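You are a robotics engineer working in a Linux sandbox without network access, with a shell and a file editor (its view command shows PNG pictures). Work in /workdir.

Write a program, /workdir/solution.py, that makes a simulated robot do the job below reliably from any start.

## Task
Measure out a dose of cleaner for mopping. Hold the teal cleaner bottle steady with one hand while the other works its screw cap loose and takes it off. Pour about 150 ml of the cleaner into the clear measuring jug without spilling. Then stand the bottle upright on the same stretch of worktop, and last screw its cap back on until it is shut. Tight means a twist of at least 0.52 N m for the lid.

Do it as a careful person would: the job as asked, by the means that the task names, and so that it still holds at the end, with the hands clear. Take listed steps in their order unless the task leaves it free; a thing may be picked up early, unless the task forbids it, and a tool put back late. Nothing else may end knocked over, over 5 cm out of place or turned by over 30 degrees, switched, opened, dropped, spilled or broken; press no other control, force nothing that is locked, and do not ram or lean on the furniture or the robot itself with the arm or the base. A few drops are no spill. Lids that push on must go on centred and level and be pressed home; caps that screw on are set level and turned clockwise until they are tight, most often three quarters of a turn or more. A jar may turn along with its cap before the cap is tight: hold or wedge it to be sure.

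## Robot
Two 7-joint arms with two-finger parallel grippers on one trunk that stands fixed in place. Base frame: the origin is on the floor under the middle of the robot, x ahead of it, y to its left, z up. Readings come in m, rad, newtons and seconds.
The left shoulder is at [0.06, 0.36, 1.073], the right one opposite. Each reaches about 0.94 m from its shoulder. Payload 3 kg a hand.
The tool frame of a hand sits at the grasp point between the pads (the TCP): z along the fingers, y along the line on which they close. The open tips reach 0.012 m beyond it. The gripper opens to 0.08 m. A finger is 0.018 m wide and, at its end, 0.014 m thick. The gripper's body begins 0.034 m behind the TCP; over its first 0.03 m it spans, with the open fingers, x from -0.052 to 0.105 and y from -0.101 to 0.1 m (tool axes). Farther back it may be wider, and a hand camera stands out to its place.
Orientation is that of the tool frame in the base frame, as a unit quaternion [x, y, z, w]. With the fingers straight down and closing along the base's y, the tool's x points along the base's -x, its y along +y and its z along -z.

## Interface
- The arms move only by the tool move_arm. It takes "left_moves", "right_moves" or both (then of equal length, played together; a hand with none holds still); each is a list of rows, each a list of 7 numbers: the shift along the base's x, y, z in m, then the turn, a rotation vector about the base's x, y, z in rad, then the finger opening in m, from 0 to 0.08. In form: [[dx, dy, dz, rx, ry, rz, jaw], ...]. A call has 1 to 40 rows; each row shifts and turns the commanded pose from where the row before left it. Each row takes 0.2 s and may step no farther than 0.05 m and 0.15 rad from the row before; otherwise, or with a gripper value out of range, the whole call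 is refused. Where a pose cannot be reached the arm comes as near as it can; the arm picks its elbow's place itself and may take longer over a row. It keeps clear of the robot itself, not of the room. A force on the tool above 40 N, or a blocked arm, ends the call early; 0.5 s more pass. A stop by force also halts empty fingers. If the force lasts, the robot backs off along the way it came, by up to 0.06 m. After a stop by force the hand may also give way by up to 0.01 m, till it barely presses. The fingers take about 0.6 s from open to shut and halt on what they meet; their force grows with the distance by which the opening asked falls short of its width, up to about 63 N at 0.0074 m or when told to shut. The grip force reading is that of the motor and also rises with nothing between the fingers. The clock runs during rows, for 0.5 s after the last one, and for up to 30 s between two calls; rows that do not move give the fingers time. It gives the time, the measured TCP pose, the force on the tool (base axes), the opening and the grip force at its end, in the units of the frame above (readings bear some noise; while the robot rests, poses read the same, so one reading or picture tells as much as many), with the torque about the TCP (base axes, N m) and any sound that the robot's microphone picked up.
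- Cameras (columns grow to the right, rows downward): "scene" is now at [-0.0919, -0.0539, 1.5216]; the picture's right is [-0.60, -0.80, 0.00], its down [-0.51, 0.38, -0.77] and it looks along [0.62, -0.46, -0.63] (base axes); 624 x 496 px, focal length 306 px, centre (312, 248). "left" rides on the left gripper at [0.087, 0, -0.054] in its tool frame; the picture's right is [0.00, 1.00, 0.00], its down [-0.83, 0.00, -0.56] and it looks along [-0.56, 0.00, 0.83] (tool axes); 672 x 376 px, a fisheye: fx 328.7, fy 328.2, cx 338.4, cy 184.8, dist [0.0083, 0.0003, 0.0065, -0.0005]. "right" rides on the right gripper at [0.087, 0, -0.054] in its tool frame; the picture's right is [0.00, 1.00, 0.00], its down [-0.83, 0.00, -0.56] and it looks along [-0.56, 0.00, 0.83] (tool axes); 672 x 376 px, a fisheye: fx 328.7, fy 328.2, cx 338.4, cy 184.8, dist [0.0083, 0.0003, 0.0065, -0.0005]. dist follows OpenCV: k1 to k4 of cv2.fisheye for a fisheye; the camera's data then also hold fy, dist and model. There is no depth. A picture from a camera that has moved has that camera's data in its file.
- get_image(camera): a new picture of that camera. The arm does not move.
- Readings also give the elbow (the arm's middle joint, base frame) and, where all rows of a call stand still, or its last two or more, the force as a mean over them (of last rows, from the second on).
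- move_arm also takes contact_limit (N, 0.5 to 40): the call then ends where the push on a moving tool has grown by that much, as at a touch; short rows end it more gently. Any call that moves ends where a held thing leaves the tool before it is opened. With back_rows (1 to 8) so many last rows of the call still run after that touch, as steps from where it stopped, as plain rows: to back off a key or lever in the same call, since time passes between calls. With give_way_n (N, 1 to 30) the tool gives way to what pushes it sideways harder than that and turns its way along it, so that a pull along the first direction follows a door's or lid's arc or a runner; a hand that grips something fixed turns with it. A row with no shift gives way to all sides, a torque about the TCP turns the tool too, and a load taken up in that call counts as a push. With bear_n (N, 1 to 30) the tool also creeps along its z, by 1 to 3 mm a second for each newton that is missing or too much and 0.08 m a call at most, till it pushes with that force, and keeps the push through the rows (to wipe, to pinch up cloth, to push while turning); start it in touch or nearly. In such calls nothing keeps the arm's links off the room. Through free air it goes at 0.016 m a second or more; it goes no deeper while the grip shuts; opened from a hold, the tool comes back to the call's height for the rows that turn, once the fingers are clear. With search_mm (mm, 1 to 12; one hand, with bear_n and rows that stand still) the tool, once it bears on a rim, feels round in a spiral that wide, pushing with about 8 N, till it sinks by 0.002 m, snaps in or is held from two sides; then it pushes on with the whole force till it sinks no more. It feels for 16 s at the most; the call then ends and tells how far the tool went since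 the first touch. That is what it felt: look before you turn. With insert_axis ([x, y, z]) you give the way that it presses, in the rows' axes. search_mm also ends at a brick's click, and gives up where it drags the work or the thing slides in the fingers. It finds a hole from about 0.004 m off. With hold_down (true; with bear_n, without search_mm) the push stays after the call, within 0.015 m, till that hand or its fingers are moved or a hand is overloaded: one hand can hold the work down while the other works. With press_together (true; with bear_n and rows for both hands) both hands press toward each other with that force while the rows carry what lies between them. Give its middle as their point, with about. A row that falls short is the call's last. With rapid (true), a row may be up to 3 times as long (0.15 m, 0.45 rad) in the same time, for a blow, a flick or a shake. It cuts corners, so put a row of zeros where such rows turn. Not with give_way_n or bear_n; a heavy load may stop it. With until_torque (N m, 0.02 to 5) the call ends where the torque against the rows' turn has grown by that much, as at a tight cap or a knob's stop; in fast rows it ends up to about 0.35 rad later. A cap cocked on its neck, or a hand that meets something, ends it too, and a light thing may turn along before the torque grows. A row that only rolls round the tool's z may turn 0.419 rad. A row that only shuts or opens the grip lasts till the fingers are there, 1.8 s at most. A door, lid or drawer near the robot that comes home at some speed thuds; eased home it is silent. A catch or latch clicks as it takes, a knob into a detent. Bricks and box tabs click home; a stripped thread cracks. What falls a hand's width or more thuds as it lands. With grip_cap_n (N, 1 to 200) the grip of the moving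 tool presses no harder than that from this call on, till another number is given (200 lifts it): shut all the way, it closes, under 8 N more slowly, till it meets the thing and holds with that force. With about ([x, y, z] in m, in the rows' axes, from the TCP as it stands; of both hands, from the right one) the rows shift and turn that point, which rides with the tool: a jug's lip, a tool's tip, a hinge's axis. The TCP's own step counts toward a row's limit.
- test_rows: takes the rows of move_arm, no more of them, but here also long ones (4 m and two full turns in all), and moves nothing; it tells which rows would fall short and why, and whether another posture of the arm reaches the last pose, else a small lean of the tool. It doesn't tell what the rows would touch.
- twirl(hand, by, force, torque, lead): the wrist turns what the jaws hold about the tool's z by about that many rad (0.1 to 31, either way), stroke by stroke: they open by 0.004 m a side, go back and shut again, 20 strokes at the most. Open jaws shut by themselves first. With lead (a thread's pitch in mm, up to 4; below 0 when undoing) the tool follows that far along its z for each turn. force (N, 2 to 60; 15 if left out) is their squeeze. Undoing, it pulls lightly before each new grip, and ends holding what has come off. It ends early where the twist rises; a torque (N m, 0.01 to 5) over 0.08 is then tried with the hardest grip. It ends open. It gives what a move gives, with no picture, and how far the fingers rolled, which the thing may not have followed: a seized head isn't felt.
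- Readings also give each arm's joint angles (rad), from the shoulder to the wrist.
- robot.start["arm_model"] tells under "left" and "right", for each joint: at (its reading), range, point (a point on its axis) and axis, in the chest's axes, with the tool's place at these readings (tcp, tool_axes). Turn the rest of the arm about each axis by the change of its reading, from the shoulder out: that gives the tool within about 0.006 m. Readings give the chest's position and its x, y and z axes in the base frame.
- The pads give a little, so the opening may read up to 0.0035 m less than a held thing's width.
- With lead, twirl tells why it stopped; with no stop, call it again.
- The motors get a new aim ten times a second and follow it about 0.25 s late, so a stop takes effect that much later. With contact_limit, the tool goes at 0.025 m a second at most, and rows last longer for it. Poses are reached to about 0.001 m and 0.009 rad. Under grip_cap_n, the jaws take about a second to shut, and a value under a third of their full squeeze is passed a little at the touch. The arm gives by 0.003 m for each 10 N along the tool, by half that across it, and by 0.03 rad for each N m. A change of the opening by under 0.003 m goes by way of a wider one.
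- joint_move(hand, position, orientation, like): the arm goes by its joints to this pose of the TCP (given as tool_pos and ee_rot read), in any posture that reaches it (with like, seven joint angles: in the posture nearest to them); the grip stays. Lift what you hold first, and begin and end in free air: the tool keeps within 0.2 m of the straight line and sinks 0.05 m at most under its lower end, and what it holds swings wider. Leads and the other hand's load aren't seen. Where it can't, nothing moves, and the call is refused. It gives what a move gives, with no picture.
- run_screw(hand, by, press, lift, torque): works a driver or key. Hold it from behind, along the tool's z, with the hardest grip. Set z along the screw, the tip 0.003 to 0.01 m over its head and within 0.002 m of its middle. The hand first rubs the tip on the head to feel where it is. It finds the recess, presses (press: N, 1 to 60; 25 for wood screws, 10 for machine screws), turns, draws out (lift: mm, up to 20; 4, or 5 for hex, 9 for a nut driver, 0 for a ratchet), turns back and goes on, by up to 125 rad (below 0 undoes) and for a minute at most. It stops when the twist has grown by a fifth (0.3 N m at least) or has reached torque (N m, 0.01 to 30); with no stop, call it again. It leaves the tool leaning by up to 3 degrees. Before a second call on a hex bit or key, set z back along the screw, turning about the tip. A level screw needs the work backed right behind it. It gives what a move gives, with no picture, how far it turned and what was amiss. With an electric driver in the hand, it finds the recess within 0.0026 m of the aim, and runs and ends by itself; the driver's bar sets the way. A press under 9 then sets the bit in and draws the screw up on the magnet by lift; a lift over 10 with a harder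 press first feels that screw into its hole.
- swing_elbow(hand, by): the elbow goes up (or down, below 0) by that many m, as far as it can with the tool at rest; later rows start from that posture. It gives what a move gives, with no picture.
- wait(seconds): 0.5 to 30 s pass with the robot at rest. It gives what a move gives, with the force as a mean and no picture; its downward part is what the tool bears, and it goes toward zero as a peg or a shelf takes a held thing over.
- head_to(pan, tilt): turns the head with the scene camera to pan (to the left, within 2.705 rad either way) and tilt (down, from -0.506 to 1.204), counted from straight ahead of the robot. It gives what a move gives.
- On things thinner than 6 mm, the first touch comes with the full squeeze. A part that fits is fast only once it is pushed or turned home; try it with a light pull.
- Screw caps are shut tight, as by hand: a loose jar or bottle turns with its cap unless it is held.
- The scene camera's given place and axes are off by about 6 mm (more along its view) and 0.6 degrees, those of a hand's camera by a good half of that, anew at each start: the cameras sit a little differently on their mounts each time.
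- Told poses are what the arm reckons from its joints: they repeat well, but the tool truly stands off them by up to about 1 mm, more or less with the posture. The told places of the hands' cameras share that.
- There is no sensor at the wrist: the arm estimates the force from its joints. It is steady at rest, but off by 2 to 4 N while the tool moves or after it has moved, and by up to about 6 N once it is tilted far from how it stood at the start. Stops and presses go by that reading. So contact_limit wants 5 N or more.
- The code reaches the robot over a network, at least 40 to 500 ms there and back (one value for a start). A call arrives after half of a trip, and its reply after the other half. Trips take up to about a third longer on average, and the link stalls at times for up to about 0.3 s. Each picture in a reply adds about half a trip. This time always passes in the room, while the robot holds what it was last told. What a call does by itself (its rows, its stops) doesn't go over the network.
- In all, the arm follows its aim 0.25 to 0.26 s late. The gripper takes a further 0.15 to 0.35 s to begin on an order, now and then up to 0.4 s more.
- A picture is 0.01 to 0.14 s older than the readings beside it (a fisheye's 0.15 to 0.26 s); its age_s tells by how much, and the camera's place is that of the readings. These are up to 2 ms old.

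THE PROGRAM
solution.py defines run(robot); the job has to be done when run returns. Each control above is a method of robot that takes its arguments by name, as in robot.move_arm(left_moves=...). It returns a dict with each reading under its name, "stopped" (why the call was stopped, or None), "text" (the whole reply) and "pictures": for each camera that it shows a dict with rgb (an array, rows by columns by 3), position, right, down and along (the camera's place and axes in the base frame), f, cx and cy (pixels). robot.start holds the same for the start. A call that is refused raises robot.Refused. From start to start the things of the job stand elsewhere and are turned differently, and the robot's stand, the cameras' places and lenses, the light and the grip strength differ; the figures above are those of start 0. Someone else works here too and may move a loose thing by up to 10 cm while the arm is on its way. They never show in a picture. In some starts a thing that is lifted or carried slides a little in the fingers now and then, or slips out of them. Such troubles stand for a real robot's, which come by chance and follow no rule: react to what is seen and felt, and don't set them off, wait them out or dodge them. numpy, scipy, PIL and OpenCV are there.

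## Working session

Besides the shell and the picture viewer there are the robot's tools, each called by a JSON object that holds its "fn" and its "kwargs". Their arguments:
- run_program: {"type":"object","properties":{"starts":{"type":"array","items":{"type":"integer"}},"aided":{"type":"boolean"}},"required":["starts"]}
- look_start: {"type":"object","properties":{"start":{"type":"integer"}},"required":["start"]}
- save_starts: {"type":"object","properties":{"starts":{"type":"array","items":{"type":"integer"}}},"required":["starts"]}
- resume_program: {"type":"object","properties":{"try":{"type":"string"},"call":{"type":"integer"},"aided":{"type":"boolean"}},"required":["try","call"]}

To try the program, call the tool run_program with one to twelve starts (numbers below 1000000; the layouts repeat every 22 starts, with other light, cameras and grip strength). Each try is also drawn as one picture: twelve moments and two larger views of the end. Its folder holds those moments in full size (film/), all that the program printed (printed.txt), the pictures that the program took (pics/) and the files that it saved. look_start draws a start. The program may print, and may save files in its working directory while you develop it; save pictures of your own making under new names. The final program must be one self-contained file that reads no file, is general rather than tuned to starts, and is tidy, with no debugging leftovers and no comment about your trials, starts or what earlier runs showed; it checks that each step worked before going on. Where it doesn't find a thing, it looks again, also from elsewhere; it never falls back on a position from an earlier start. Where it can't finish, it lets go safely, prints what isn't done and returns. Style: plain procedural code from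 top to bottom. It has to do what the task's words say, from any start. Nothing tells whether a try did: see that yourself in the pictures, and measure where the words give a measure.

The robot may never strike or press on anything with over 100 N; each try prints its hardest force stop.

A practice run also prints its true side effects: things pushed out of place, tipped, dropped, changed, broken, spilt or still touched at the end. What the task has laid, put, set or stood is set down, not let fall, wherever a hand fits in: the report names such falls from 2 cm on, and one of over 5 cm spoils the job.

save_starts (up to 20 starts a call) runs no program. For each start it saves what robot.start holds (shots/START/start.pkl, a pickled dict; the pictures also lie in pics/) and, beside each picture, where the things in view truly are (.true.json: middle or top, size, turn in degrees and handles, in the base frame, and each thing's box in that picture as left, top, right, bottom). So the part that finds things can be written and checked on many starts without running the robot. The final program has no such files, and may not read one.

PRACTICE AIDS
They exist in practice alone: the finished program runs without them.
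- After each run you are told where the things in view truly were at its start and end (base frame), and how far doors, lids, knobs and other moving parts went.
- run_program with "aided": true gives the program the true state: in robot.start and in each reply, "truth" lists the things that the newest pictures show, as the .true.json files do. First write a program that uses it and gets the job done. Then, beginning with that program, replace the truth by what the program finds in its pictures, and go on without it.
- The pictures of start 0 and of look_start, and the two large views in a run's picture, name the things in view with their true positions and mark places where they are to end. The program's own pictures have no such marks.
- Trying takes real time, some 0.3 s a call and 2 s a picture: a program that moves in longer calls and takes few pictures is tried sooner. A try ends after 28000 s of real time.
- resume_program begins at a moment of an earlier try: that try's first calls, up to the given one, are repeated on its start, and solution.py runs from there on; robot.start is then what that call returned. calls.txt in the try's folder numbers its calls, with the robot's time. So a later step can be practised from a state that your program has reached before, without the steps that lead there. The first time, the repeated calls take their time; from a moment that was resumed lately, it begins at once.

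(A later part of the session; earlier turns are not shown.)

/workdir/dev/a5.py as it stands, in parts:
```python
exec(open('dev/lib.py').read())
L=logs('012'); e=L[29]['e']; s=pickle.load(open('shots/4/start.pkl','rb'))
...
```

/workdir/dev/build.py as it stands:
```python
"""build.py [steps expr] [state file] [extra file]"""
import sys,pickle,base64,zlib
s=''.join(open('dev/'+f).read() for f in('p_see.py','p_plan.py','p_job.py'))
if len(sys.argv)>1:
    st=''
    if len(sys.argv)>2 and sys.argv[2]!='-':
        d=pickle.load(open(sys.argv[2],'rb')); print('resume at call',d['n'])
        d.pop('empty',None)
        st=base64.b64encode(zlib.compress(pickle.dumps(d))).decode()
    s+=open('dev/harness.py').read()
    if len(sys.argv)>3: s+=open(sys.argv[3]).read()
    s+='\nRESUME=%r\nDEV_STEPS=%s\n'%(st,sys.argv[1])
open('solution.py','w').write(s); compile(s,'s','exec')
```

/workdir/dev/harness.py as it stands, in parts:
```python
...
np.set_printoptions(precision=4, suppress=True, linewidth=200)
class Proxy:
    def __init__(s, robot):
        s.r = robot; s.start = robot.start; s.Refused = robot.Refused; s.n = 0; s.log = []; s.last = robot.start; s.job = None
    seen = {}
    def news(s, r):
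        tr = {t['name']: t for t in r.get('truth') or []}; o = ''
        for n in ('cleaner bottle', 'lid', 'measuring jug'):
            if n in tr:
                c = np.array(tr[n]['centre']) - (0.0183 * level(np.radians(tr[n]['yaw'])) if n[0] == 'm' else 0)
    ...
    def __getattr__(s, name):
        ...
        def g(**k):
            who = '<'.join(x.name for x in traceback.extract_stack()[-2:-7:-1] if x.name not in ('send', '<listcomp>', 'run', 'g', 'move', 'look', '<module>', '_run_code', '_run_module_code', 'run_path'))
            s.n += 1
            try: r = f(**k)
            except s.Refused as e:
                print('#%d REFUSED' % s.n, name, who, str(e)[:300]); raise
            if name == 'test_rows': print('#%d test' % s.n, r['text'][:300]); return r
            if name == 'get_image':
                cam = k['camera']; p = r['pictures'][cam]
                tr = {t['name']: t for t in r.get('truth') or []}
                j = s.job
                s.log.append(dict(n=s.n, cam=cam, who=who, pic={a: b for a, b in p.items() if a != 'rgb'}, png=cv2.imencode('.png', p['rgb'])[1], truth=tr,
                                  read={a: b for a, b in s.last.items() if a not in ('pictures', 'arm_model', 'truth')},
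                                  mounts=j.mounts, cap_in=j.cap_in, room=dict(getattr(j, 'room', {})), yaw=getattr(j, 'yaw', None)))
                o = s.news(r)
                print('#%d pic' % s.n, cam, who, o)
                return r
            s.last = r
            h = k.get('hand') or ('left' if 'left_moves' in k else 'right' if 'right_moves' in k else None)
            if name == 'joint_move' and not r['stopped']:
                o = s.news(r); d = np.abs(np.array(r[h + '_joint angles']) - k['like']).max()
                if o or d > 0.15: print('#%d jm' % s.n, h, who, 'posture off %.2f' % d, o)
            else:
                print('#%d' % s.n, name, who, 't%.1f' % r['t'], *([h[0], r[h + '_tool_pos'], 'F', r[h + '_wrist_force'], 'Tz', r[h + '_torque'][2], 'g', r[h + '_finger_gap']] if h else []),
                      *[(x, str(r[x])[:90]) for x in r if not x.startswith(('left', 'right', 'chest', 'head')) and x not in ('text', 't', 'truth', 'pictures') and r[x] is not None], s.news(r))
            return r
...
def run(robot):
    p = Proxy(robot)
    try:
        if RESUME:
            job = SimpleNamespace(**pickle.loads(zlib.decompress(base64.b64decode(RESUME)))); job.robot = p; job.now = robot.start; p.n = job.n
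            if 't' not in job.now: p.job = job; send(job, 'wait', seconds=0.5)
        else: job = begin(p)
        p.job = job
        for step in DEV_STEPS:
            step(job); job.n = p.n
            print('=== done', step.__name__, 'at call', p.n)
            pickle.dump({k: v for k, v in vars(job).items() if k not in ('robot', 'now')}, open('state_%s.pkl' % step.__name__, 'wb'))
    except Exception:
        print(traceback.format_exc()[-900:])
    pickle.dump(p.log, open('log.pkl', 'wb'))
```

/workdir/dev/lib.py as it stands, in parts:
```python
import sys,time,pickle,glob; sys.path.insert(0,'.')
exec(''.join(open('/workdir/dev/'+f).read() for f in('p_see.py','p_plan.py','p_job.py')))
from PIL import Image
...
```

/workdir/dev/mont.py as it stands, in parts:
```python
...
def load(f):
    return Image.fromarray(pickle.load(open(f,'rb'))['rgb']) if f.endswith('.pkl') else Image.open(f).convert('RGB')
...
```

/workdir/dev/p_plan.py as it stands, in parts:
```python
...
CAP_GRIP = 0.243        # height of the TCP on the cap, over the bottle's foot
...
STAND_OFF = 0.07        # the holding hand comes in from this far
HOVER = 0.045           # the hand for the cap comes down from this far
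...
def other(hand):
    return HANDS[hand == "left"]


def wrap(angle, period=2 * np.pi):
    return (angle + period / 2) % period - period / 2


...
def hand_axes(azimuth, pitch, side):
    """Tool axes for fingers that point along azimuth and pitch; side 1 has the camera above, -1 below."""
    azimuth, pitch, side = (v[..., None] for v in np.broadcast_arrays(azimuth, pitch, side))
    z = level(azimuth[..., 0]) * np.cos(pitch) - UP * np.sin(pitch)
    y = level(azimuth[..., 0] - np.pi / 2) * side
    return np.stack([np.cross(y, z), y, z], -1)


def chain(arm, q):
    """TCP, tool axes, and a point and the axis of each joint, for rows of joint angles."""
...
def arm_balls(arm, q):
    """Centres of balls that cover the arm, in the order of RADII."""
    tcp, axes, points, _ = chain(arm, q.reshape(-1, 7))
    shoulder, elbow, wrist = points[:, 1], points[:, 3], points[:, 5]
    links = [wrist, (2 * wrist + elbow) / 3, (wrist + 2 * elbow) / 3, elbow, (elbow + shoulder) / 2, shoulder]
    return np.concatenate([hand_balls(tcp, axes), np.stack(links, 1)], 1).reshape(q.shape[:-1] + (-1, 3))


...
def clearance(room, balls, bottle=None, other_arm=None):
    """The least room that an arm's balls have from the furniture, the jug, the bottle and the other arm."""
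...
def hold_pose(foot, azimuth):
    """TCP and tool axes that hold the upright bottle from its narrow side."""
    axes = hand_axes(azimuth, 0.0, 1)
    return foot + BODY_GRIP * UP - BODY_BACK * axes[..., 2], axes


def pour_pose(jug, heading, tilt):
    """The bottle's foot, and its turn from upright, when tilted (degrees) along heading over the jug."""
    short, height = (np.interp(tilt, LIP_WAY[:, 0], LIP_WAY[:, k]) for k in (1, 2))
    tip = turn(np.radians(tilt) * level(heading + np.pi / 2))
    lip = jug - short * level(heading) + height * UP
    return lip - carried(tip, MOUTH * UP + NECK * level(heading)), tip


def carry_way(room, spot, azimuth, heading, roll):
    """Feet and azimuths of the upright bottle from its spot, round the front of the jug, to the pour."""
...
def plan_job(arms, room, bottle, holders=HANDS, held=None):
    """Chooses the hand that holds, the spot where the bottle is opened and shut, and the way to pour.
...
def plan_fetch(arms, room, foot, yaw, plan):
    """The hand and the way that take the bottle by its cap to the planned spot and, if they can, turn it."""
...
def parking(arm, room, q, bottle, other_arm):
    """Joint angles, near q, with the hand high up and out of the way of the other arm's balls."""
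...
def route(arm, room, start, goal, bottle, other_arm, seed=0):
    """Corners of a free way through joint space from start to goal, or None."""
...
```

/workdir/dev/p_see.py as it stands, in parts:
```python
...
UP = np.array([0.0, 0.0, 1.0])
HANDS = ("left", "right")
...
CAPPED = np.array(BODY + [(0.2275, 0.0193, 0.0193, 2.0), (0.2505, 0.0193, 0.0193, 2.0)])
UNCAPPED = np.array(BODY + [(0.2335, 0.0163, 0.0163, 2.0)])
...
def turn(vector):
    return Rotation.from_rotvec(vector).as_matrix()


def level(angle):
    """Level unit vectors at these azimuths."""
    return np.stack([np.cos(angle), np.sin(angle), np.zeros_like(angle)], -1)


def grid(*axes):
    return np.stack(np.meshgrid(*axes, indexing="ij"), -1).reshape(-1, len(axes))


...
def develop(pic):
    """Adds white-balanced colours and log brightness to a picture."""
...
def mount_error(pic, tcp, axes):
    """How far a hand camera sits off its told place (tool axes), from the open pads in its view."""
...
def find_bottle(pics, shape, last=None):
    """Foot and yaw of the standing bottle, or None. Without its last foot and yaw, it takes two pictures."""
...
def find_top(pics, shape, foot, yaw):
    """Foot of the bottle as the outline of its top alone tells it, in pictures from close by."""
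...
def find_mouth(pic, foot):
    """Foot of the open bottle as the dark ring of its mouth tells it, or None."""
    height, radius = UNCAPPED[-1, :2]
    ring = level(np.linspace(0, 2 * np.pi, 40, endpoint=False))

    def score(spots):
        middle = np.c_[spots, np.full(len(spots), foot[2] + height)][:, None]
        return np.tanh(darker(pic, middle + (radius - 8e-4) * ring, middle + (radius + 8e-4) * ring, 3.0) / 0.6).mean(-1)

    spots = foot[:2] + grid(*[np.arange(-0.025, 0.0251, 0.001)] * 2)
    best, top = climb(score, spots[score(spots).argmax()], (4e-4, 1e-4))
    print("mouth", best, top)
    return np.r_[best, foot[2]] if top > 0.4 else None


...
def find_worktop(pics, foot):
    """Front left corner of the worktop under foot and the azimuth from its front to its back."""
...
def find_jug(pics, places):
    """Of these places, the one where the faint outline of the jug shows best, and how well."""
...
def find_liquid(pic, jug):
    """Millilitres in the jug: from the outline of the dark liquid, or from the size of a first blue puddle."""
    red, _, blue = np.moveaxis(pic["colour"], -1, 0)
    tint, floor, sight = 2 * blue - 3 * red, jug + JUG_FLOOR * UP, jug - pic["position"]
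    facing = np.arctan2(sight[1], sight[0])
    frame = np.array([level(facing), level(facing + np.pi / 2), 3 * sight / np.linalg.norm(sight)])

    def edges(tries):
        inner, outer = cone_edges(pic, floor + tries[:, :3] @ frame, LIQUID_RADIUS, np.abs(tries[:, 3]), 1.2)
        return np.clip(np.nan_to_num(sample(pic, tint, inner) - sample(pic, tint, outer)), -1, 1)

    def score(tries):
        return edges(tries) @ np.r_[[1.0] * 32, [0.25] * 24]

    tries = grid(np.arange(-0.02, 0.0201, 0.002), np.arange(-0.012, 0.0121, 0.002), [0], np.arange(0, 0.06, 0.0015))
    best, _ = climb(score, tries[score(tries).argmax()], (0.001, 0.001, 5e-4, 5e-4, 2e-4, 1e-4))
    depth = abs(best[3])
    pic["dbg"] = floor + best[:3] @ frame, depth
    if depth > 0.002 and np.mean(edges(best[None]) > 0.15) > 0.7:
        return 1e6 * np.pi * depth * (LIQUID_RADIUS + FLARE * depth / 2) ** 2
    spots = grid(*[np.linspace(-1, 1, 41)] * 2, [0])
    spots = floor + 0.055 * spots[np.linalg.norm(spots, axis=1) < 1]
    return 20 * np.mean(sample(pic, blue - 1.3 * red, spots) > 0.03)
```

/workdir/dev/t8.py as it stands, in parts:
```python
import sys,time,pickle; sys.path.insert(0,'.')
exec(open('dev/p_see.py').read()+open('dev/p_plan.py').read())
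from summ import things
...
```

```bash
cd /workdir && python3 - <<'EOF'
s=open('dev/p_see.py').read()
s=s.replace('''    print("mouth", best, top)\n''','')
s=s.replace('''    pic["dbg"] = floor + best[:3] @ frame, depth\n''','')
open('dev/p_see.py','w').write(s)
s=open('dev/lib.py').read()
s=s.replace("exec(''.join(open('/workdir/dev/'+f).read() for f in('p_see.py','p_plan.py','p_job.py')))",
"exec(''.join(open('/workdir/dev/'+f).read() for f in('p_see.py','p_plan.py','p_job.py')).replace('    depth = abs(best[3])\\n','    depth = abs(best[3]); pic[\"dbg\"] = floor + best[:3] @ frame, depth\\n'))")
open('dev/lib.py','w').write(s)
EOF
cat > dev/p_job.py <<'EOF'


# ---------------------------------------------------------------- moving and looking

DOSE = 150.0
FLOW = 0.14             # ml in one splash, for the cube of the degrees past the start of the flow
ML_PER_DEGREE = 33.0    # what has to be poured for the flow to start a degree later
OPEN = 0.08
CAP_WIDTH, BODY_WIDTH = 0.039, 0.0586       # finger gaps on the cap and on the bottle
CAP_FORCE, FULL_FORCE = 20.0, 200.0
TIGHT = 1.1             # N m to which the cap is shut


class Trouble(Exception):
    """A step could not be done."""


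def send(job, control, **arguments):
    """Calls the robot, keeps its readings and tells why it stopped, if it did."""
    job.now = getattr(job.robot, control)(**arguments)
    return job.now["stopped"]


def pose(job, hand):
    return np.array(job.now[hand + "_tool_pos"]), Rotation.from_quat(job.now[hand + "_ee_rot"]).as_matrix()


def joints(job, hand):
    return np.array(job.now[hand + "_joint angles"])


def balls_now(job, hand):
    return arm_balls(job.arms[hand], joints(job, hand))


def holds(job, hand, width):
    return abs(job.now[hand + "_finger_gap"] - width) < 0.004


def rows_through(start, poses, jaw, step, spin):
    rows = []
    for tcp, axes in poses:
        shift, by = tcp - start[0], Rotation.from_matrix(axes @ start[1].T).as_rotvec()
        count = int(np.ceil(max(np.linalg.norm(shift) / step, np.linalg.norm(by) / spin, 0.001)))
        rows += [[*(shift / count).tolist(), *(by / count).tolist(), jaw]] * count
        start = tcp, axes
    return rows


def move(job, hand, poses, step=0.02, spin=0.1, **options):
    """Takes the hand through these poses; False if something stopped it."""
    rows = rows_through(pose(job, hand), poses, job.jaws[hand], step, spin) + [[0.0] * 6 + [job.jaws[hand]]]
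    for first in range(0, len(rows), 40):
        if send(job, "move_arm", **{hand + "_moves": rows[first:first + 40]}, **options):
            return False
    return True


def shift(job, hand, by, **options):
    tcp, axes = pose(job, hand)
    return move(job, hand, [(tcp + by, axes)], **options)


def set_jaw(job, hand, opening, **options):
    job.jaws[hand] = opening
    send(job, "move_arm", **{hand + "_moves": [[0.0] * 6 + [opening]]}, **options)


def grip(job, hand, force, width):
    """Shuts the fingers and tells whether they hold something of this width."""
    set_jaw(job, hand, 0.0, grip_cap_n=force)
    return holds(job, hand, width)


def travel(job, hand, goal):
    """Takes an arm by its joints to these angles, round the other arm and the things on the worktop."""
    arm = job.arms[hand]
    for seed in range(6):
        corners = route(arm, job.room, joints(job, hand), goal, job.room["bottle"], balls_now(job, other(hand)), seed)
        if corners is None:
            continue
        stops = np.vstack([np.linspace(a, b, 2 + int(np.abs(b - a).max() * (1.25 + seed)))[1:]
                           for a, b in zip(corners, corners[1:])])
        try:
            for q, tcp, axes in zip(stops, *chain(arm, stops)[:2]):
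                if send(job, "joint_move", hand=hand, position=tcp.tolist(), like=q.tolist(),
                        orientation=Rotation.from_matrix(axes).as_quat().tolist()):
                    raise Trouble(f"the {hand} arm was stopped on its way")
            return
        except job.robot.Refused:
            continue
    raise Trouble(f"there is no free way for the {hand} arm")


def make_room(job, hand, balls):
    """Parks this arm if it is in the way of the other one's balls."""
    if clearance(job.room, balls_now(job, hand), None, balls) < 0.04:
        goal = parking(job.arms[hand], job.room, joints(job, hand), job.room["bottle"], balls)
        if goal is None:
            raise Trouble(f"no place to park the {hand} arm")
        travel(job, hand, goal)


def prepare(job, camera, pic):
    pic = develop(pic)
    if camera in HANDS:
        tcp, axes = pose(job, camera)
        pic["position"] = pic["position"] + axes @ job.mounts[camera]
        if job.cap_in == camera:
            pic["cap"] = tcp, axes
    return pic


def look(job, *cameras):
    return [prepare(job, camera, job.robot.get_image(camera=camera)["pictures"][camera]) for camera in cameras]


def check_bottle(job, *cameras):
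    """Finds the standing bottle anew and tells how far it is from where it was."""
    shape = UNCAPPED if job.cap_in else CAPPED
    last = job.room["bottle"], job.yaw
    found = find_bottle(look(job, *cameras), shape, last) or find_bottle(look(job, "scene", *HANDS), shape, last)
    if not found:
        raise Trouble("the bottle is not to be seen")
    job.room["bottle"], job.yaw = np.r_[found[0][:2], job.room["corner"][2]], found[1]
    note("bottle", job.room["bottle"], np.degrees(found[1]) % 180, np.linalg.norm(job.room["bottle"] - last[0]))
    return np.linalg.norm(job.room["bottle"] - last[0])


def jug_moved(job, pic):
    """Finds the jug anew in this picture, or else with the head's help, and tells whether it has been moved."""
    places = job.room["jug"] + grid(*[np.arange(-0.12, 0.1201, 0.005)] * 2, [0])
    jug, score, rival = find_jug([pic], places)
    note("jug", jug, score, rival, np.linalg.norm(jug - job.room["jug"]))
    if score > 0.4 and np.linalg.norm(jug - job.room["jug"]) < 0.02:
        return False
    jug, score, rival = find_jug([pic] + look(job, "scene"), places)
    note("jug2", jug, score, rival, np.linalg.norm(jug - job.room["jug"]))
    if score < 0.3:
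        raise Trouble("the jug is not to be seen")
    if np.linalg.norm(jug - job.room["jug"]) < 0.02:
        return False
    job.room["jug"] = jug
    return True


# ---------------------------------------------------------------- the job

def begin(robot):
    start = robot.start
    arms = {hand: dict({key: np.array(value, float) for key, value in start["arm_model"][hand].items()},
                       chest=np.array(start["chest position"])) for hand in HANDS}
    job = SimpleNamespace(robot=robot, now=start, arms=arms, jaws={hand: OPEN for hand in HANDS}, mounts={},
                          cap_in=None, plan=None, progress=0, poured=0.0, peak=68.0)
    for hand in HANDS:
        offset, score = mount_error(develop(start["pictures"][hand]), *pose(job, hand))
        job.mounts[hand] = offset * (score > 0.5)
    return job


def survey(job):
    """Finds the bottle, the worktop and the jug; if need be, with the head and the wrists turned."""
    pics = [prepare(job, camera, pic) for camera, pic in job.robot.start["pictures"].items()]
    pan, tilt = job.robot.start["head pan, tilt"]
    hands = {hand: pose(job, hand) for hand in HANDS}
    for aside in (0.0, 0.3, -0.3, 0.6, -0.6):
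        if aside:
            send(job, "head_to", pan=pan + aside, tilt=tilt)
            for hand, (tcp, axes) in hands.items():
                move(job, hand, [(tcp, turn(2 * aside * UP) @ axes)], spin=0.3)
            pics = look(job, "scene", *HANDS)
        found = find_bottle(pics, CAPPED)
        if not found:
            continue
        foot, job.yaw = found
        corner, inward, front, end = find_worktop(pics, foot)
        places = grid(np.arange(0.05, 0.75, 0.005), np.arange(0.05, 0.5, 0.005))
        places = corner + places[:, :1] * level(inward - np.pi / 2) + places[:, 1:] * level(inward)
        jug, score, rival = find_jug(pics, places[np.linalg.norm(places - foot, axis=1) > 0.08])
        note("survey", foot, job.yaw, corner, inward, jug, front, end, score, rival)
        if min(front, end) > 0.18 and score > max(0.4, rival + 0.05):
            job.room = dict(corner=corner, inward=inward, jug=jug, bottle=foot)
            return
    raise Trouble("the bottle and the jug were not found on a worktop")


def replan(job, **held):
    plans = plan_job(job.arms, job.room, job.room["bottle"], **held)
    if not plans:
        raise Trouble("found no way to pour into the jug")
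    job.plan = plans[0]
    note({k: v for k, v in job.plan.items() if k not in ("joints", "over_cap", "watch")})


def in_place(job):
    return (np.linalg.norm(job.room["bottle"] - job.plan["spot"]) < 0.02
            and abs(wrap(job.plan["azimuth"] - job.yaw, np.pi)) < 0.15)


def set_down(job, hand, height):
    """Lowers what the hand holds till the worktop takes it, by this height at most."""
    shift(job, hand, -height * UP, step=0.0012, contact_limit=11)


def fetch(job):
    """Takes the shut bottle by its cap to its spot, close over the worktop."""
    foot = job.room["bottle"]
    way = plan_fetch(job.arms, job.room, foot, job.yaw, job.plan)
    if way is None:
        raise Trouble("the bottle is out of reach")
    hand, tcps, axes = way["hand"], way["tcps"], way["axes"]
    make_room(job, other(hand), arm_balls(job.arms[hand], way["joints"]))
    travel(job, hand, way["joints"][0])
    if check_bottle(job, hand, "scene") > 0.015:
        replan(job)
        return
    cap = tcps[1] + job.room["bottle"] - foot
    if move(job, hand, [(cap - HOVER * axes[1, :, 2], axes[1])]) and move(job, hand, [(cap, axes[1])], contact_limit=8):
        if grip(job, hand, CAP_FORCE, CAP_WIDTH):
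            if shift(job, hand, 0.008 * UP, step=0.004):
                move(job, hand, [(tcp + 0.008 * UP, a) for tcp, a in zip(tcps[2:-1], axes[2:-1])], step=0.012)
            if holds(job, hand, CAP_WIDTH):
                set_down(job, hand, 0.012)
            tcp, now = pose(job, hand)
            job.room["bottle"] = np.r_[tcp[:2], foot[2]]
            job.yaw += Rotation.from_matrix(now @ axes[1].T).as_rotvec()[2]
        set_jaw(job, hand, OPEN)
    shift(job, hand, -HOVER * pose(job, hand)[1][:, 2])
    check_bottle(job, hand, "scene")


def side_pose(job):
    """The pose that holds the bottle as it stands now, from the planned side."""
    azimuth = job.plan["azimuth"]
    return hold_pose(job.room["bottle"], azimuth + wrap(job.yaw - azimuth, np.pi))


def take_hold(job):
    """Brings the bottle to where both hands can work on it, and grips its body."""
    replan(job)
    for _ in range(10):
        if not in_place(job):
            fetch(job)
            continue
        holder, capper = job.plan["holder"], job.plan["capper"]
        make_room(job, holder, arm_balls(job.arms[capper], job.plan["over_cap"]))
        travel(job, capper, job.plan["over_cap"])
        travel(job, holder, job.plan["joints"][0])
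        check_bottle(job, capper, holder)
        if not in_place(job):
            continue
        tcp, axes = side_pose(job)
        if move(job, holder, [(tcp - STAND_OFF * axes[:, 2], axes)]) and move(job, holder, [(tcp, axes)], contact_limit=7):
            if grip(job, holder, FULL_FORCE, BODY_WIDTH):
                job.stand = pose(job, holder)
                return
            set_jaw(job, holder, OPEN)
        move(job, holder, [(tcp - STAND_OFF * axes[:, 2], axes)])
    raise Trouble("could not take hold of the bottle")


def unscrew(job):
    """Undoes the cap between the fingers, lifts it and notes how it stood over the bottle's mouth."""
    hand = job.plan["capper"]
    set_jaw(job, hand, job.jaws[hand], grip_cap_n=FULL_FORCE)
    for _ in range(3):
        if "come off" in str(send(job, "twirl", hand=hand, by=-16.0, force=CAP_FORCE, lead=-4.0, torque=2.0)):
            break
    else:
        raise Trouble("the cap does not come off")
    grip(job, hand, CAP_FORCE, CAP_WIDTH)
    job.cap_in, job.cap_off = hand, pose(job, hand)
    if not shift(job, hand, HOVER * UP, contact_limit=8) or not holds(job, hand, CAP_WIDTH):
        raise Trouble("the cap does not come off")
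    job.cap_joints = joints(job, hand)
    job.neck = find_mouth(look(job, hand)[0], job.room["bottle"])
    note("neck", job.neck)
    if job.neck is None:
        raise Trouble("the bottle's mouth is not to be seen")


def take_cap_off(job):
    hand = job.plan["capper"]
    axes = hand_axes(np.arctan2(*pose(job, hand)[1][1::-1, 0]) + np.pi, np.pi / 2, -1)
    pics = []
    for roll in (np.pi / 2, -np.pi / 2):
        steps = [(job.room["bottle"] + (CAP_GRIP + HOVER) * UP, turn(part * roll * UP) @ axes) for part in (0, 1)]
        move(job, hand, steps, spin=0.3)
        pics += look(job, hand)
    foot = find_top(pics, CAPPED, job.room["bottle"], job.yaw)
    note("top", foot)
    if foot is None:
        raise Trouble("the cap is not to be seen")
    job.room["bottle"] = np.r_[foot[:2], job.room["bottle"][2]]
    move(job, hand, [(foot + (CAP_GRIP + HOVER) * UP, axes)], spin=0.3)
    if not move(job, hand, [(foot + CAP_GRIP * UP, axes)], contact_limit=8):
        raise Trouble("the hand met something on its way to the cap")
    unscrew(job)


def tilted(job, tilt):
    """The holding hand's pose for this tilt of the bottle over the jug."""
    tcp, upright = hold_pose(np.zeros(3), job.plan["heading"] + job.plan["roll"] * np.pi / 2)
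    foot, tip = pour_pose(job.room["jug"], job.plan["heading"], tilt)
    return foot + tip @ tcp, tip @ upright


def held_azimuth(job):
    return np.arctan2(*job.stand[1][1::-1, 2])


def way_to_jug(job):
    """Poses of the holding hand from over the bottle's spot till the bottle leans over the jug."""
    stands = carry_way(job.room, job.room["bottle"], held_azimuth(job), job.plan["heading"], job.plan["roll"])
    return [hold_pose(*stand) for stand in stands] + [tilted(job, tilt) for tilt in range(5, 56, 5)]


def carry_to_jug(job):
    """Carries the open bottle low over the worktop, with an eye on the jug; False if that has been moved."""
    holder, capper = job.plan["holder"], job.plan["capper"]
    travel(job, capper, job.plan["watch"])
    way = way_to_jug(job)
    for end in (0, 3, 6, len(way)):
        stage, job.progress = way[job.progress:end], end
        if stage and not (move(job, holder, stage, step=0.015, spin=0.06) and holds(job, holder, BODY_WIDTH)):
            raise Trouble("the bottle was stopped or lost on its way to the jug")
        if jug_moved(job, look(job, capper)[0]):
            return False
    return True


def tip_once(job):
    """Tips the bottle to the present peak for a second, and back to where nothing flows."""
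    tilts = [*np.linspace(55, job.peak, 10)[1:], *[job.peak] * 5, *np.linspace(job.peak, 55, 11)[1:], *[55] * 4]
    rows = rows_through(tilted(job, 55), [tilted(job, tilt) for tilt in tilts], 0.0, 0.05, 0.15)
    if send(job, "move_arm", **{job.plan["holder"] + "_moves": rows}):
        raise Trouble("the pouring hand was stopped")


def pour(job):
    """Pours in ever smaller splashes and reads the jug's level after each; False if the jug has been moved."""
    while job.poured < DOSE - 4:
        if job.peak > 92:
            raise Trouble("the dose was not reached")
        tip_once(job)
        pic = look(job, job.plan["capper"])[0]
        if jug_moved(job, pic):
            return False
        before, job.poured = job.poured, find_liquid(pic, job.room["jug"])
        note("POUR", job.peak, job.poured)
        gain, wanted = max(job.poured - before, 2.0), min(40, 0.7 * (DOSE - job.poured) + 2)
        job.peak += min(np.cbrt(wanted / FLOW) - np.cbrt(gain / FLOW) + gain / ML_PER_DEGREE, 2.5)
    return True


def stand_bottle(job):
    """Takes the bottle back the way it came, lets it settle on its spot and holds it again."""
    holder = job.plan["holder"]
    if not job.progress:
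        return
    tcp, axes = job.stand
    back = way_to_jug(job)[1:job.progress][::-1] + [(tcp + 0.02 * UP, axes)]
    if not move(job, holder, back, step=0.015, spin=0.06):
        raise Trouble("the bottle was stopped or lost on its way back")
    set_down(job, holder, pose(job, holder)[0][2] - tcp[2] + 0.002)
    job.progress = 0
    set_jaw(job, holder, OPEN)
    send(job, "wait", seconds=1.0)
    if not grip(job, holder, FULL_FORCE, BODY_WIDTH):
        raise Trouble("the bottle does not stand between the fingers")


def measure_out(job):
    holder = job.plan["holder"]
    for _ in range(4):
        if carry_to_jug(job) and pour(job):
            return
        stand_bottle(job)
        replan(job, holders=[holder], held=(joints(job, holder), held_azimuth(job)))
    raise Trouble("the jug does not stay in one place")


def screw_cap_on(job):
    hand = job.plan["capper"]
    travel(job, hand, job.cap_joints)
    for _ in range(3):
        tcp, axes = job.cap_off
        move(job, hand, [(tcp + HOVER * UP, axes)])
        neck = find_mouth(look(job, hand)[0], job.neck)
        note("neck", neck)
        if neck is None:
            raise Trouble("the bottle's mouth is not to be seen")
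        job.room["bottle"] = job.room["bottle"] + neck - job.neck
        move(job, hand, [(tcp + neck - job.neck + 0.01 * UP, axes)])
        shift(job, hand, -0.02 * UP, step=0.0007, contact_limit=6)
        set_jaw(job, hand, 0.0, grip_cap_n=FULL_FORCE)
        why = send(job, "twirl", hand=hand, by=10.0, force=CAP_FORCE, lead=4.0, torque=TIGHT)
        job.jaws[hand], job.cap_in = job.now[hand + "_finger_gap"], None
        if "torque asked" in str(why) and float(job.now["fingers rolled"]) > 3.0:
            return
        unscrew(job)
    raise Trouble("the cap does not go on tight")


def let_go(job):
    """Takes both hands off the bottle and makes sure that it stands."""
    holder, capper = job.plan["holder"], job.plan["capper"]
    set_jaw(job, capper, OPEN)
    shift(job, capper, 0.07 * UP, contact_limit=8)
    set_jaw(job, holder, OPEN)
    shift(job, holder, -0.09 * pose(job, holder)[1][:, 2], contact_limit=8)
    check_bottle(job, capper, holder)


STEPS = [survey, take_hold, take_cap_off, measure_out, stand_bottle, screw_cap_on, let_go]
EOF
python3 - <<'EOF'
s=open('/workdir/dev/harness.py').read()
s=s.replace("class Proxy:","def note(*a):\n    print('   ', *[np.round(x, 4) if isinstance(x, (float, np.floating, np.ndarray)) else {k: np.round(v, 2).tolist() if not isinstance(v, str) else v for k, v in x.items()} if isinstance(x, dict) else x for x in a])\nclass Proxy:",1)
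s=s.replace("if x not in ('text', 't', 'truth', 'pictures')","XX").replace("not x.startswith(('left', 'right', 'chest', 'head'))","not x.startswith(('left', 'right', 'chest', 'head', 'stopped '))").replace("str(r[x])[:90]","str(r[x])[:130]")
s=s.replace("        print(traceback.format_exc()[-900:])\n","        print(traceback.format_exc()[-900:])\n")
open('/workdir/dev/harness.py','w').write(s)
import pickle
d=pickle.load(open('/workdir/shots/4/start.pkl','rb')); print([k for k in d], d['head pan, tilt'])
EOF
python3 dev/build.py STEPS
```

```text
['stopped', 'text', 't', 'left_tool_pos', 'left_ee_rot', 'left_wrist_force', 'left_torque', 'left_finger_gap', 'left_gripper_force', 'left_joint angles', 'left_elbow', 'right_tool_pos', 'right_ee_rot', 'right_wrist_force', 'right_torque', 'right_finger_gap', 'right_gripper_force', 'right_joint angles', 'right_elbow', 'chest position', 'chest axes', 'head pan, tilt', 'pictures', 'arm_model'] [0.058, 0.681]
```

{"fn": "run_program", "kwargs": {"starts": [0,1,2,3], "aided": true}}

```text
start 0: the program ran to its end; ended at 190 s after 67 calls; force stops 0; side effects: floor cleaner tipped; spilled 165 ml or g; floor cleaner is still touched; floor cleaner/cap is still touched; something was spilt; picture: runs/016_start0/film.png
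truly, at the start (base frame, m): cleaner bottle middle [0.555, -0.268, 1.034], turned -58.0 degrees; measuring jug middle [0.499, -0.516, 0.982], turned 47.0 degrees; left tea point worktop top [0.644, -0.541, 0.91], turned -135.0 degrees; lid middle [0.555, -0.268, 1.149], turned -58.0 degrees
truly, at the end (base frame, m): cleaner bottle middle [0.499, -0.337, 1.036], turned 1.0 degrees; measuring jug middle [0.499, -0.516, 0.982], turned 47.0 degrees; left tea point worktop top [0.644, -0.541, 0.91], turned -135.0 degrees; lid middle [0.32, -0.548, 1.129], turned -153.0 degrees; kettle switch middle [0.676, -0.485, 0.948], turned to 0.0 degrees (shut 0.0, open 14.0); kettle middle [0.762, -0.537, 1.024], turned -135.0 degrees; kettle lid middle [0.782, -0.517, 1.125], turned to -0.0 degrees (shut 0.0, open 82.0); kettle base middle [0.784, -0.514, 0.921], turned -135.0 degrees
truly, parts that move: kettle lid turns from 0 (shut) to 82 (open) degrees: -0 at the start, -0 to -0 on the way, -0 at the end; kettle switch turns from 0 (shut) to 14 (open) degrees: 0 at the start, 0 to 0 on the way, 0 at the end
[0.4751, -0.3271, 1.0296] F [0.9, -0.2, -7.7] Tz 0.31 g 0.0585  |c [ 0.499 -0.326  1.055] y1 t0
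#51 pic right pour<measure_out 
    jug [ 0.4922 -0.5255  0.9092] 0.8973 0.3386 0.0062
    POUR 70.5 0.0
#52 move_arm tip_once<pour<measure_out t150.8 l [0.475, -0.3264, 1.0291] F [0.6, -0.2, -8.7] Tz 0.43 g 0.0585  |c [ 0.499 -0.326  1.054] y1 t0
#53 pic right pour<measure_out 
    jug [ 0.4911 -0.5242  0.9092] 0.9076 0.3545 0.0068
    POUR 73.0 0.0
#54 move_arm tip_once<pour<measure_out t157.8 l [0.4753, -0.3268, 1.0291] F [1.0, -1.2, -8.4] Tz 0.38 g 0.0585 
#55 pic right pour<measure_out 
    jug [ 0.4922 -0.5235  0.9092] 0.8996 0.3287 0.0079
    POUR 75.5 0.0
#56 move_arm tip_once<pour<measure_out t164.7 l [0.4748, -0.3263, 1.0292] F [1.5, -1.5, -8.2] Tz 0.5 g 0.0585  |c [ 0.498 -0.326  1.054] y1 t0
#57 pic right pour<measure_out 
    jug [ 0.4915 -0.5235  0.9092] 0.8994 0.3327 0.0076
    POUR 78.0 0.0
#58 move_arm tip_once<pour<measure_out t171.7 l [0.4753, -0.3267, 1.0292] F [1.3, -0.7, -7.0] Tz 0.34 g 0.0585  |c [ 0.499 -0.326  1.054] y1 t0
#59 pic right pour<measure_out 
    jug [ 0.4915 -0.5242  0.9092] 0.9034 0.3342 0.007
    POUR 80.5 0.0
#60 move_arm tip_once<pour<measure_out t179.1 l [0.4755, -0.3268, 1.0291] F [0.6, -0.4, -7.8] Tz 0.29 g 0.0585 
#61 pic right pour<measure_out 
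    jug [ 0.4915 -0.5242  0.9092] 0.8973 0.3348 0.007
    POUR 83.0 0.0
#62 move_arm tip_once<pour<measure_out t182.4 l [0.4747, -0.322, 1.0297] F [0.7, -0.4, -7.1] Tz 0.2 g 0.0585  |c [ 0.499 -0.333  1.052] y1 t28
#63 pic right pour<measure_out 
    jug [ 0.4915 -0.5235  0.9092] 0.9026 0.3088 0.0076
    POUR 85.5 0.0
#64 move_arm tip_once<pour<measure_out t186.3 l [0.4749, -0.317, 1.0329] F [1.1, -1.0, -8.0] Tz 0.26 g 0.0585  |c [ 0.499 -0.338  1.046] y1 t57
#65 pic right pour<measure_out 
    jug [ 0.4928 -0.5235  0.9092] 0.8981 0.3145 0.0082
    POUR 88.0 0.0
#66 move_arm tip_once<pour<measure_out t189.6 l [0.4748, -0.3127, 1.034] F [0.3, -1.0, -7.8] Tz 0.34 g 0.0585  |c [ 0.499 -0.337  1.036] y1 t85
#67 pic right pour<measure_out 
    jug [ 0.4949 -0.5248  0.9092] 0.8625 0.3726 0.0086
    POUR 90.5 0.0
Traceback (most recent call last):
  File "solution.py", line 1148, in run
    step(job); job.n = p.n
    ~~~~^^^^^
  File "solution.py", line 1050, in measure_out
    if carry_to_jug(job) and pour(job):
                             ~~~~^^^^^
  File "solution.py", line 1018, in pour
    raise Trouble("the dose was not reached")
<run_path>.Trouble: the dose was not reached

start 1: the program ran to its end; ended at 279 s after 88 calls; force stops 0; side effects: none; picture: runs/016_start1/film.png
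truly, at the start (base frame, m): cleaner bottle middle [0.597, 0.348, 1.034], turned -119.0 degrees; measuring jug middle [0.592, -0.081, 0.982], turned 106.0 degrees; left tea point worktop top [0.838, 0.172, 0.91], turned -90.0 degrees; lid middle [0.597, 0.348, 1.149], turned -119.0 degrees
truly, at the end (base frame, m): cleaner bottle middle [0.611, 0.211, 1.034], turned 149.0 degrees; measuring jug middle [0.592, -0.081, 0.982], turned 106.0 degrees; left tea point worktop top [0.838, 0.172, 0.91], turned -90.0 degrees; lid middle [0.611, 0.211, 1.149], turned -136.0 degrees; kettle switch middle [0.822, 0.235, 0.948], turned to 0.0 degrees (shut 0.0, open 14.0); kettle lid middle [0.919, 0.287, 1.125], turned to -0.0 degrees (shut 0.0, open 82.0); kettle middle [0.918, 0.259, 1.024], turned -90.0 degrees; kettle base middle [0.918, 0.29, 0.921], turned -90.0 degrees
truly, parts that move: kettle lid turns from 0 (shut) to 82 (open) degrees: -0 at the start, -0 to -0 on the way, -0 at the end; kettle switch turns from 0 (shut) to 14 (open) degrees: 0 at the start, 0 to 0 on the way, 0 at the end
.5894, 0.2234, 1.0287] F [2.2, 0.2, -8.7] Tz -0.3 g 0.0583  |c [0.61  0.212 1.054] y150 t0
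#69 move_arm shift<set_down<stand_bottle t216.6 r [0.5898, 0.2233, 1.0089] F [2.5, 0.7, -2.7] Tz -0.33 g 0.0583  |c [0.611 0.211 1.034] y150 t0 |l [0.634 0.049 1.157] y-3 t28
#70 move_arm set_jaw<stand_bottle t218.3 r [0.5899, 0.2235, 1.0092] F [4.4, 1.3, -1.6] Tz -0.44 g 0.08 
#71 wait stand_bottle t219.9 
#72 move_arm set_jaw<grip<stand_bottle t221.7 r [0.5898, 0.2233, 1.009] F [3.6, 0.6, -1.3] Tz -0.3 g 0.0583 
=== done stand_bottle at call 72
#73 jm left travel<screw_cap_on posture off 0.01  |l [0.632 0.058 1.197] y23 t26
#74 jm left travel<screw_cap_on posture off 0.01  |l [0.625 0.068 1.237] y46 t25
#75 jm left travel<screw_cap_on posture off 0.01  |l [0.624 0.128 1.304] y90 t22
#76 jm left travel<screw_cap_on posture off 0.00  |l [0.609 0.212 1.203] y136 t1
#77 move_arm screw_cap_on t230.0 l [0.6108, 0.2111, 1.2067] F [-1.5, 0.1, 0.2] Tz -0.05 g 0.039  |l [0.611 0.212 1.203] y136 t1
#78 pic left screw_cap_on 
    neck [0.6125 0.2099 0.9096]
#79 move_arm screw_cap_on t231.6 l [0.6116, 0.211, 1.1722] F [-0.7, 0.0, 1.6] Tz -0.06 g 0.039  |l [0.612 0.212 1.169] y136 t1
#80 move_arm shift<screw_cap_on t237.8 l [0.6112, 0.2107, 1.1556] F [0.1, -0.6, 2.6] Tz -0.02 g 0.039 ('stopped', "stopped in row 28 (left hand): the force on the tool changed by as much as was asked; the commanded pose now lies on the row's lin")  |l [0.611 0.212 1.153] y136 t0
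#81 move_arm set_jaw<screw_cap_on t239.2 l [0.6113, 0.211, 1.1561] F [-2.1, -1.2, 0.8] Tz -0.13 g 0.0385  |c [0.611 0.212 1.034] y150 t0
#82 twirl screw_cap_on t267.5 l [0.612, 0.2105, 1.1525] F [-0.2, 1.8, 0.8] Tz 0.03 g 0.0595 ('stopped', 'the twist at the wrist rose to the torque asked for') ('fingers rolled', '4.084') ('strokes', '4')  |c [0.611 0.211 1.034] y149 t0 |l [0.611 0.211 1.15 ] y-136 t0
=== done screw_cap_on at call 82
#83 move_arm set_jaw<let_go t268.8 l [0.6123, 0.2093, 1.1525] F [0.2, 0.3, 0.5] Tz 0.09 g 0.0795  |l [0.612 0.211 1.15 ] y-136 t0
#84 move_arm shift<let_go t272.4 l [0.6113, 0.2101, 1.2224] F [-0.5, -1.5, 0.2] Tz -0.27 g 0.0795 
#85 move_arm set_jaw<let_go t273.5 r [0.5902, 0.2233, 1.0091] F [2.1, 0.1, -0.9] Tz -0.33 g 0.08  |l [0.611 0.211 1.149] y-136 t0
#86 move_arm shift<let_go t278.0 r [0.5123, 0.2693, 1.0098] F [3.1, -0.3, -2.2] Tz -0.26 g 0.08 
#87 pic left check_bottle<let_go 
#88 pic right check_bottle<let_go 
    bottle [0.6126 0.213  0.9096] 152.4243 0.0024
=== done let_go at call 88

start 2: the program ran to its end; ended at 488 s after 153 calls; force stops 0; side effects: none; picture: runs/016_start2/film.png
truly, at the start (base frame, m): cleaner bottle middle [0.609, 0.297, 1.034], turned 68.0 degrees; measuring jug middle [0.678, -0.018, 0.982], turned -173.0 degrees; left tea point worktop top [0.838, 0.172, 0.91], turned -90.0 degrees; lid middle [0.609, 0.297, 1.149], turned 68.0 degrees
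truly, at the end (base frame, m): cleaner bottle middle [0.609, 0.299, 1.034], turned -15.0 degrees; measuring jug middle [0.678, -0.018, 0.982], turned -173.0 degrees; left tea point worktop top [0.838, 0.172, 0.91], turned -90.0 degrees; lid middle [0.609, 0.299, 1.149], turned -108.0 degrees; kettle lid middle [0.919, 0.287, 1.125], turned to -0.0 degrees (shut 0.0, open 82.0); kettle switch middle [0.821, 0.235, 0.948], turned to 0.0 degrees (shut 0.0, open 14.0); kettle middle [0.918, 0.259, 1.024], turned -90.0 degrees; kettle base middle [0.918, 0.29, 0.921], turned -90.0 degrees
truly, parts that move: kettle lid turns from 0 (shut) to 82 (open) degrees: -0 at the start, -0 to -0 on the way, -0 at the end; kettle switch turns from 0 (shut) to 14 (open) degrees: 0 at the start, 0 to 0 on the way, 0 at the end
 0.0387 
#136 twirl screw_cap_on t403.0 l [0.6073, 0.2972, 1.1619] F [-0.1, -0.6, -0.5] Tz 0.06 g 0.0601 ('fingers rolled', '10.001') ('strokes', '4')  |c [0.608 0.3   1.034] y-13 t0 |l [0.608 0.3   1.15 ] y-128 t0
#137 move_arm set_jaw<unscrew<screw_cap_on t404.1 l [0.6073, 0.2972, 1.162] F [-0.4, -0.5, -0.4] Tz 0.05 g 0.0601 
#138 twirl unscrew<screw_cap_on t429.5 l [0.6088, 0.2981, 1.1709] F [0.0, -0.4, 0.1] Tz -0.17 g 0.0385 ('stopped', 'it has come off its thread and is still held') ('fingers rolled', '-6.807') ('strokes', '3')  |l [0.609 0.3   1.158] y165 t1
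#139 move_arm set_jaw<grip<unscrew<screw_cap_on t431.2 l [0.6088, 0.2981, 1.1707] F [0.0, -0.3, -0.2] Tz -0.16 g 0.0385 
#140 move_arm shift<unscrew<screw_cap_on t434.1 l [0.6088, 0.2982, 1.2157] F [-0.2, -0.4, 1.0] Tz -0.16 g 0.0385  |l [0.609 0.3   1.202] y165 t1
#141 pic left unscrew<screw_cap_on 
    neck [0.6094 0.2995 0.9087]
#142 move_arm screw_cap_on t436.1 l [0.6087, 0.2981, 1.2157] F [0.0, -0.1, 0.6] Tz -0.15 g 0.0385 
#143 pic left screw_cap_on 
    neck [0.6094 0.2995 0.9087]
#144 move_arm screw_cap_on t438.4 l [0.6087, 0.2984, 1.1816] F [0.1, -0.6, 0.3] Tz -0.06 g 0.0385  |l [0.609 0.3   1.168] y165 t1
#145 move_arm shift<screw_cap_on t444.9 l [0.6088, 0.2977, 1.1661] F [-1.4, -1.3, -0.3] Tz 0.0 g 0.0385 ('stopped', "stopped in row 27 (left hand): the force on the tool changed by as much as was asked; the commanded pose now lies on the row's lin")  |l [0.609 0.3   1.153] y165 t0
#146 move_arm set_jaw<screw_cap_on t446.6 l [0.6093, 0.2977, 1.1661] F [-1.4, -0.6, -0.3] Tz -0.01 g 0.038  |c [0.609 0.3   1.034] y-13 t0
#147 twirl screw_cap_on t474.8 l [0.6083, 0.2967, 1.1635] F [-1.2, 1.3, -1.5] Tz 0.02 g 0.059 ('stopped', 'the twist at the wrist rose to the torque asked for') ('fingers rolled', '4.189') ('strokes', '4')  |c [0.609 0.299 1.034] y-15 t0 |l [0.609 0.299 1.15 ] y-108 t0
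=== done screw_cap_on at call 147
#148 move_arm set_jaw<let_go t476.3 l [0.6083, 0.2967, 1.1636] F [-1.3, 1.4, -1.6] Tz 0.04 g 0.0801 
#149 move_arm shift<let_go t480.2 l [0.6078, 0.2969, 1.2334] F [0.5, 0.7, -0.2] Tz -0.06 g 0.0801 
#150 move_arm set_jaw<let_go t481.5 r [0.5879, 0.3038, 1.0093] F [-1.8, 0.0, -4.7] Tz -0.18 g 0.0796  |l [0.609 0.299 1.149] y-108 t0
#151 move_arm shift<let_go t486.2 r [0.502, 0.328, 1.0082] F [-0.6, 1.3, -2.7] Tz -0.26 g 0.0796 
#152 pic left check_bottle<let_go 
#153 pic right check_bottle<let_go 
    bottle [0.6107 0.2986 0.9087] 169.4718 0.0029
=== done let_go at call 153

start 3: the program ran to its end; ended at 181 s after 123 calls; force stops 0; side effects: none; picture: runs/016_start3/film.png
truly, at the start (base frame, m): cleaner bottle middle [0.677, 0.274, 1.034], turned -63.0 degrees; measuring jug middle [0.805, -0.14, 0.982], turned 169.0 degrees; left tea point worktop top [0.888, 0.072, 0.91], turned -90.0 degrees; lid middle [0.677, 0.274, 1.149], turned -63.0 degrees
truly, at the end (base frame, m): cleaner bottle middle [0.657, 0.246, 1.034], turned -24.0 degrees; measuring jug middle [0.805, -0.14, 0.982], turned 169.0 degrees; left tea point worktop top [0.888, 0.072, 0.91], turned -90.0 degrees; lid middle [0.657, 0.246, 1.149], turned -24.0 degrees; kettle lid middle [0.969, 0.187, 1.125], turned to -0.0 degrees (shut 0.0, open 82.0); kettle switch middle [0.871, 0.135, 0.948], turned to 0.0 degrees (shut 0.0, open 14.0); kettle middle [0.968, 0.159, 1.024], turned -90.0 degrees; kettle base middle [0.968, 0.19, 0.921], turned -90.0 degrees
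truly, parts that move: kettle lid turns from 0 (shut) to 82 (open) degrees: -0 at the start, -0 to -0 on the way, -0 at the end; kettle switch turns from 0 (shut) to 14 (open) degrees: 0 at the start, 0 to 0 on the way, 0 at the end
.2 l [0.6613, 0.2459, 1.1527] F [-0.6, 0.6, -9.9] Tz -0.15 g 0.0394  |c [0.659 0.245 1.039] y-24 t0 |l [0.659 0.246 1.154] y-24 t0
#103 move_arm fetch<take_hold t152.9 l [0.6584, 0.2445, 1.1595] F [-0.8, 1.4, -7.5] Tz 0.07 g 0.0394  |c [0.655 0.243 1.046] y-14 t0 |l [0.656 0.244 1.161] y-14 t1
#104 move_arm shift<set_down<fetch t155.9 l [0.6581, 0.2447, 1.1482] F [-0.3, 0.5, -6.2] Tz -0.04 g 0.0394  |c [0.655 0.243 1.034] y-14 t1 |l [0.656 0.244 1.15 ] y-14 t1
#105 move_arm set_jaw<fetch<take_hold t157.1 l [0.6582, 0.2448, 1.1472] F [-0.2, 1.0, 0.4] Tz 0.0 g 0.0794  |c [0.654 0.242 1.034] y-14 t0 |l [0.654 0.242 1.149] y-14 t0
#106 move_arm shift<fetch<take_hold t158.5 l [0.6589, 0.2446, 1.1923] F [-0.5, -0.8, -0.9] Tz 0.01 g 0.0794 
#107 pic left check_bottle<fetch<take_hold 
#108 pic scene check_bottle<fetch<take_hold 
    bottle [0.6572 0.2439 0.9052] 168.9681 0.0012
#112 pic left check_bottle<fetch<take_hold 
#113 pic scene check_bottle<fetch<take_hold 
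    bottle [0.6557 0.2428 0.9052] 166.8373 0.0019
#114 move_arm fetch<take_hold t164.2 l [0.6562, 0.2429, 1.1933] F [0.2, 0.4, 0.4] Tz -0.25 g 0.0794 
#115 move_arm fetch<take_hold t166.7 l [0.6558, 0.2426, 1.1475] F [0.4, 1.2, -0.8] Tz -0.09 g 0.0794 
#116 move_arm set_jaw<grip<fetch<take_hold t170.5 l [0.6558, 0.2425, 1.1476] F [-0.6, 0.0, -0.7] Tz -0.18 g 0.0387 
#117 move_arm shift<fetch<take_hold t171.9 l [0.6565, 0.2427, 1.1553] F [0.1, 0.4, -7.6] Tz -0.11 g 0.0387  |c [0.655 0.243 1.042] y-14 t0 |l [0.655 0.243 1.157] y-14 t0
#118 move_arm fetch<take_hold t173.7 l [0.6577, 0.2445, 1.1559] F [1.4, 0.8, -8.0] Tz -0.03 g 0.0387  |c [0.656 0.245 1.042] y-24 t0 |l [0.656 0.245 1.158] y-24 t0
#119 move_arm shift<set_down<fetch t176.7 l [0.6579, 0.2451, 1.1475] F [-0.1, -0.1, -1.0] Tz 0.04 g 0.0387  |c [0.657 0.246 1.034] y-24 t0 |l [0.656 0.245 1.15 ] y-24 t0
#120 move_arm set_jaw<fetch<take_hold t179.2 l [0.6581, 0.2454, 1.1476] F [-0.4, -0.2, 0.4] Tz -0.03 g 0.08  |l [0.657 0.246 1.149] y-24 t0
#121 move_arm shift<fetch<take_hold t180.6 l [0.6576, 0.2445, 1.1895] F [0.0, 1.0, -0.8] Tz -0.2 g 0.08 
#122 pic left check_bottle<fetch<take_hold 
#123 pic scene check_bottle<fetch<take_hold 
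    bottle [0.6576 0.2461 0.9052] 157.4299 0.0011
Traceback (most recent call last):
  File "solution.py", line 1148, in run
    step(job); job.n = p.n
    ~~~~^^^^^
  File "solution.py", line 933, in take_hold
    raise Trouble("could not take hold of the bottle")
<run_path>.Trouble: could not take hold of the bottle
```

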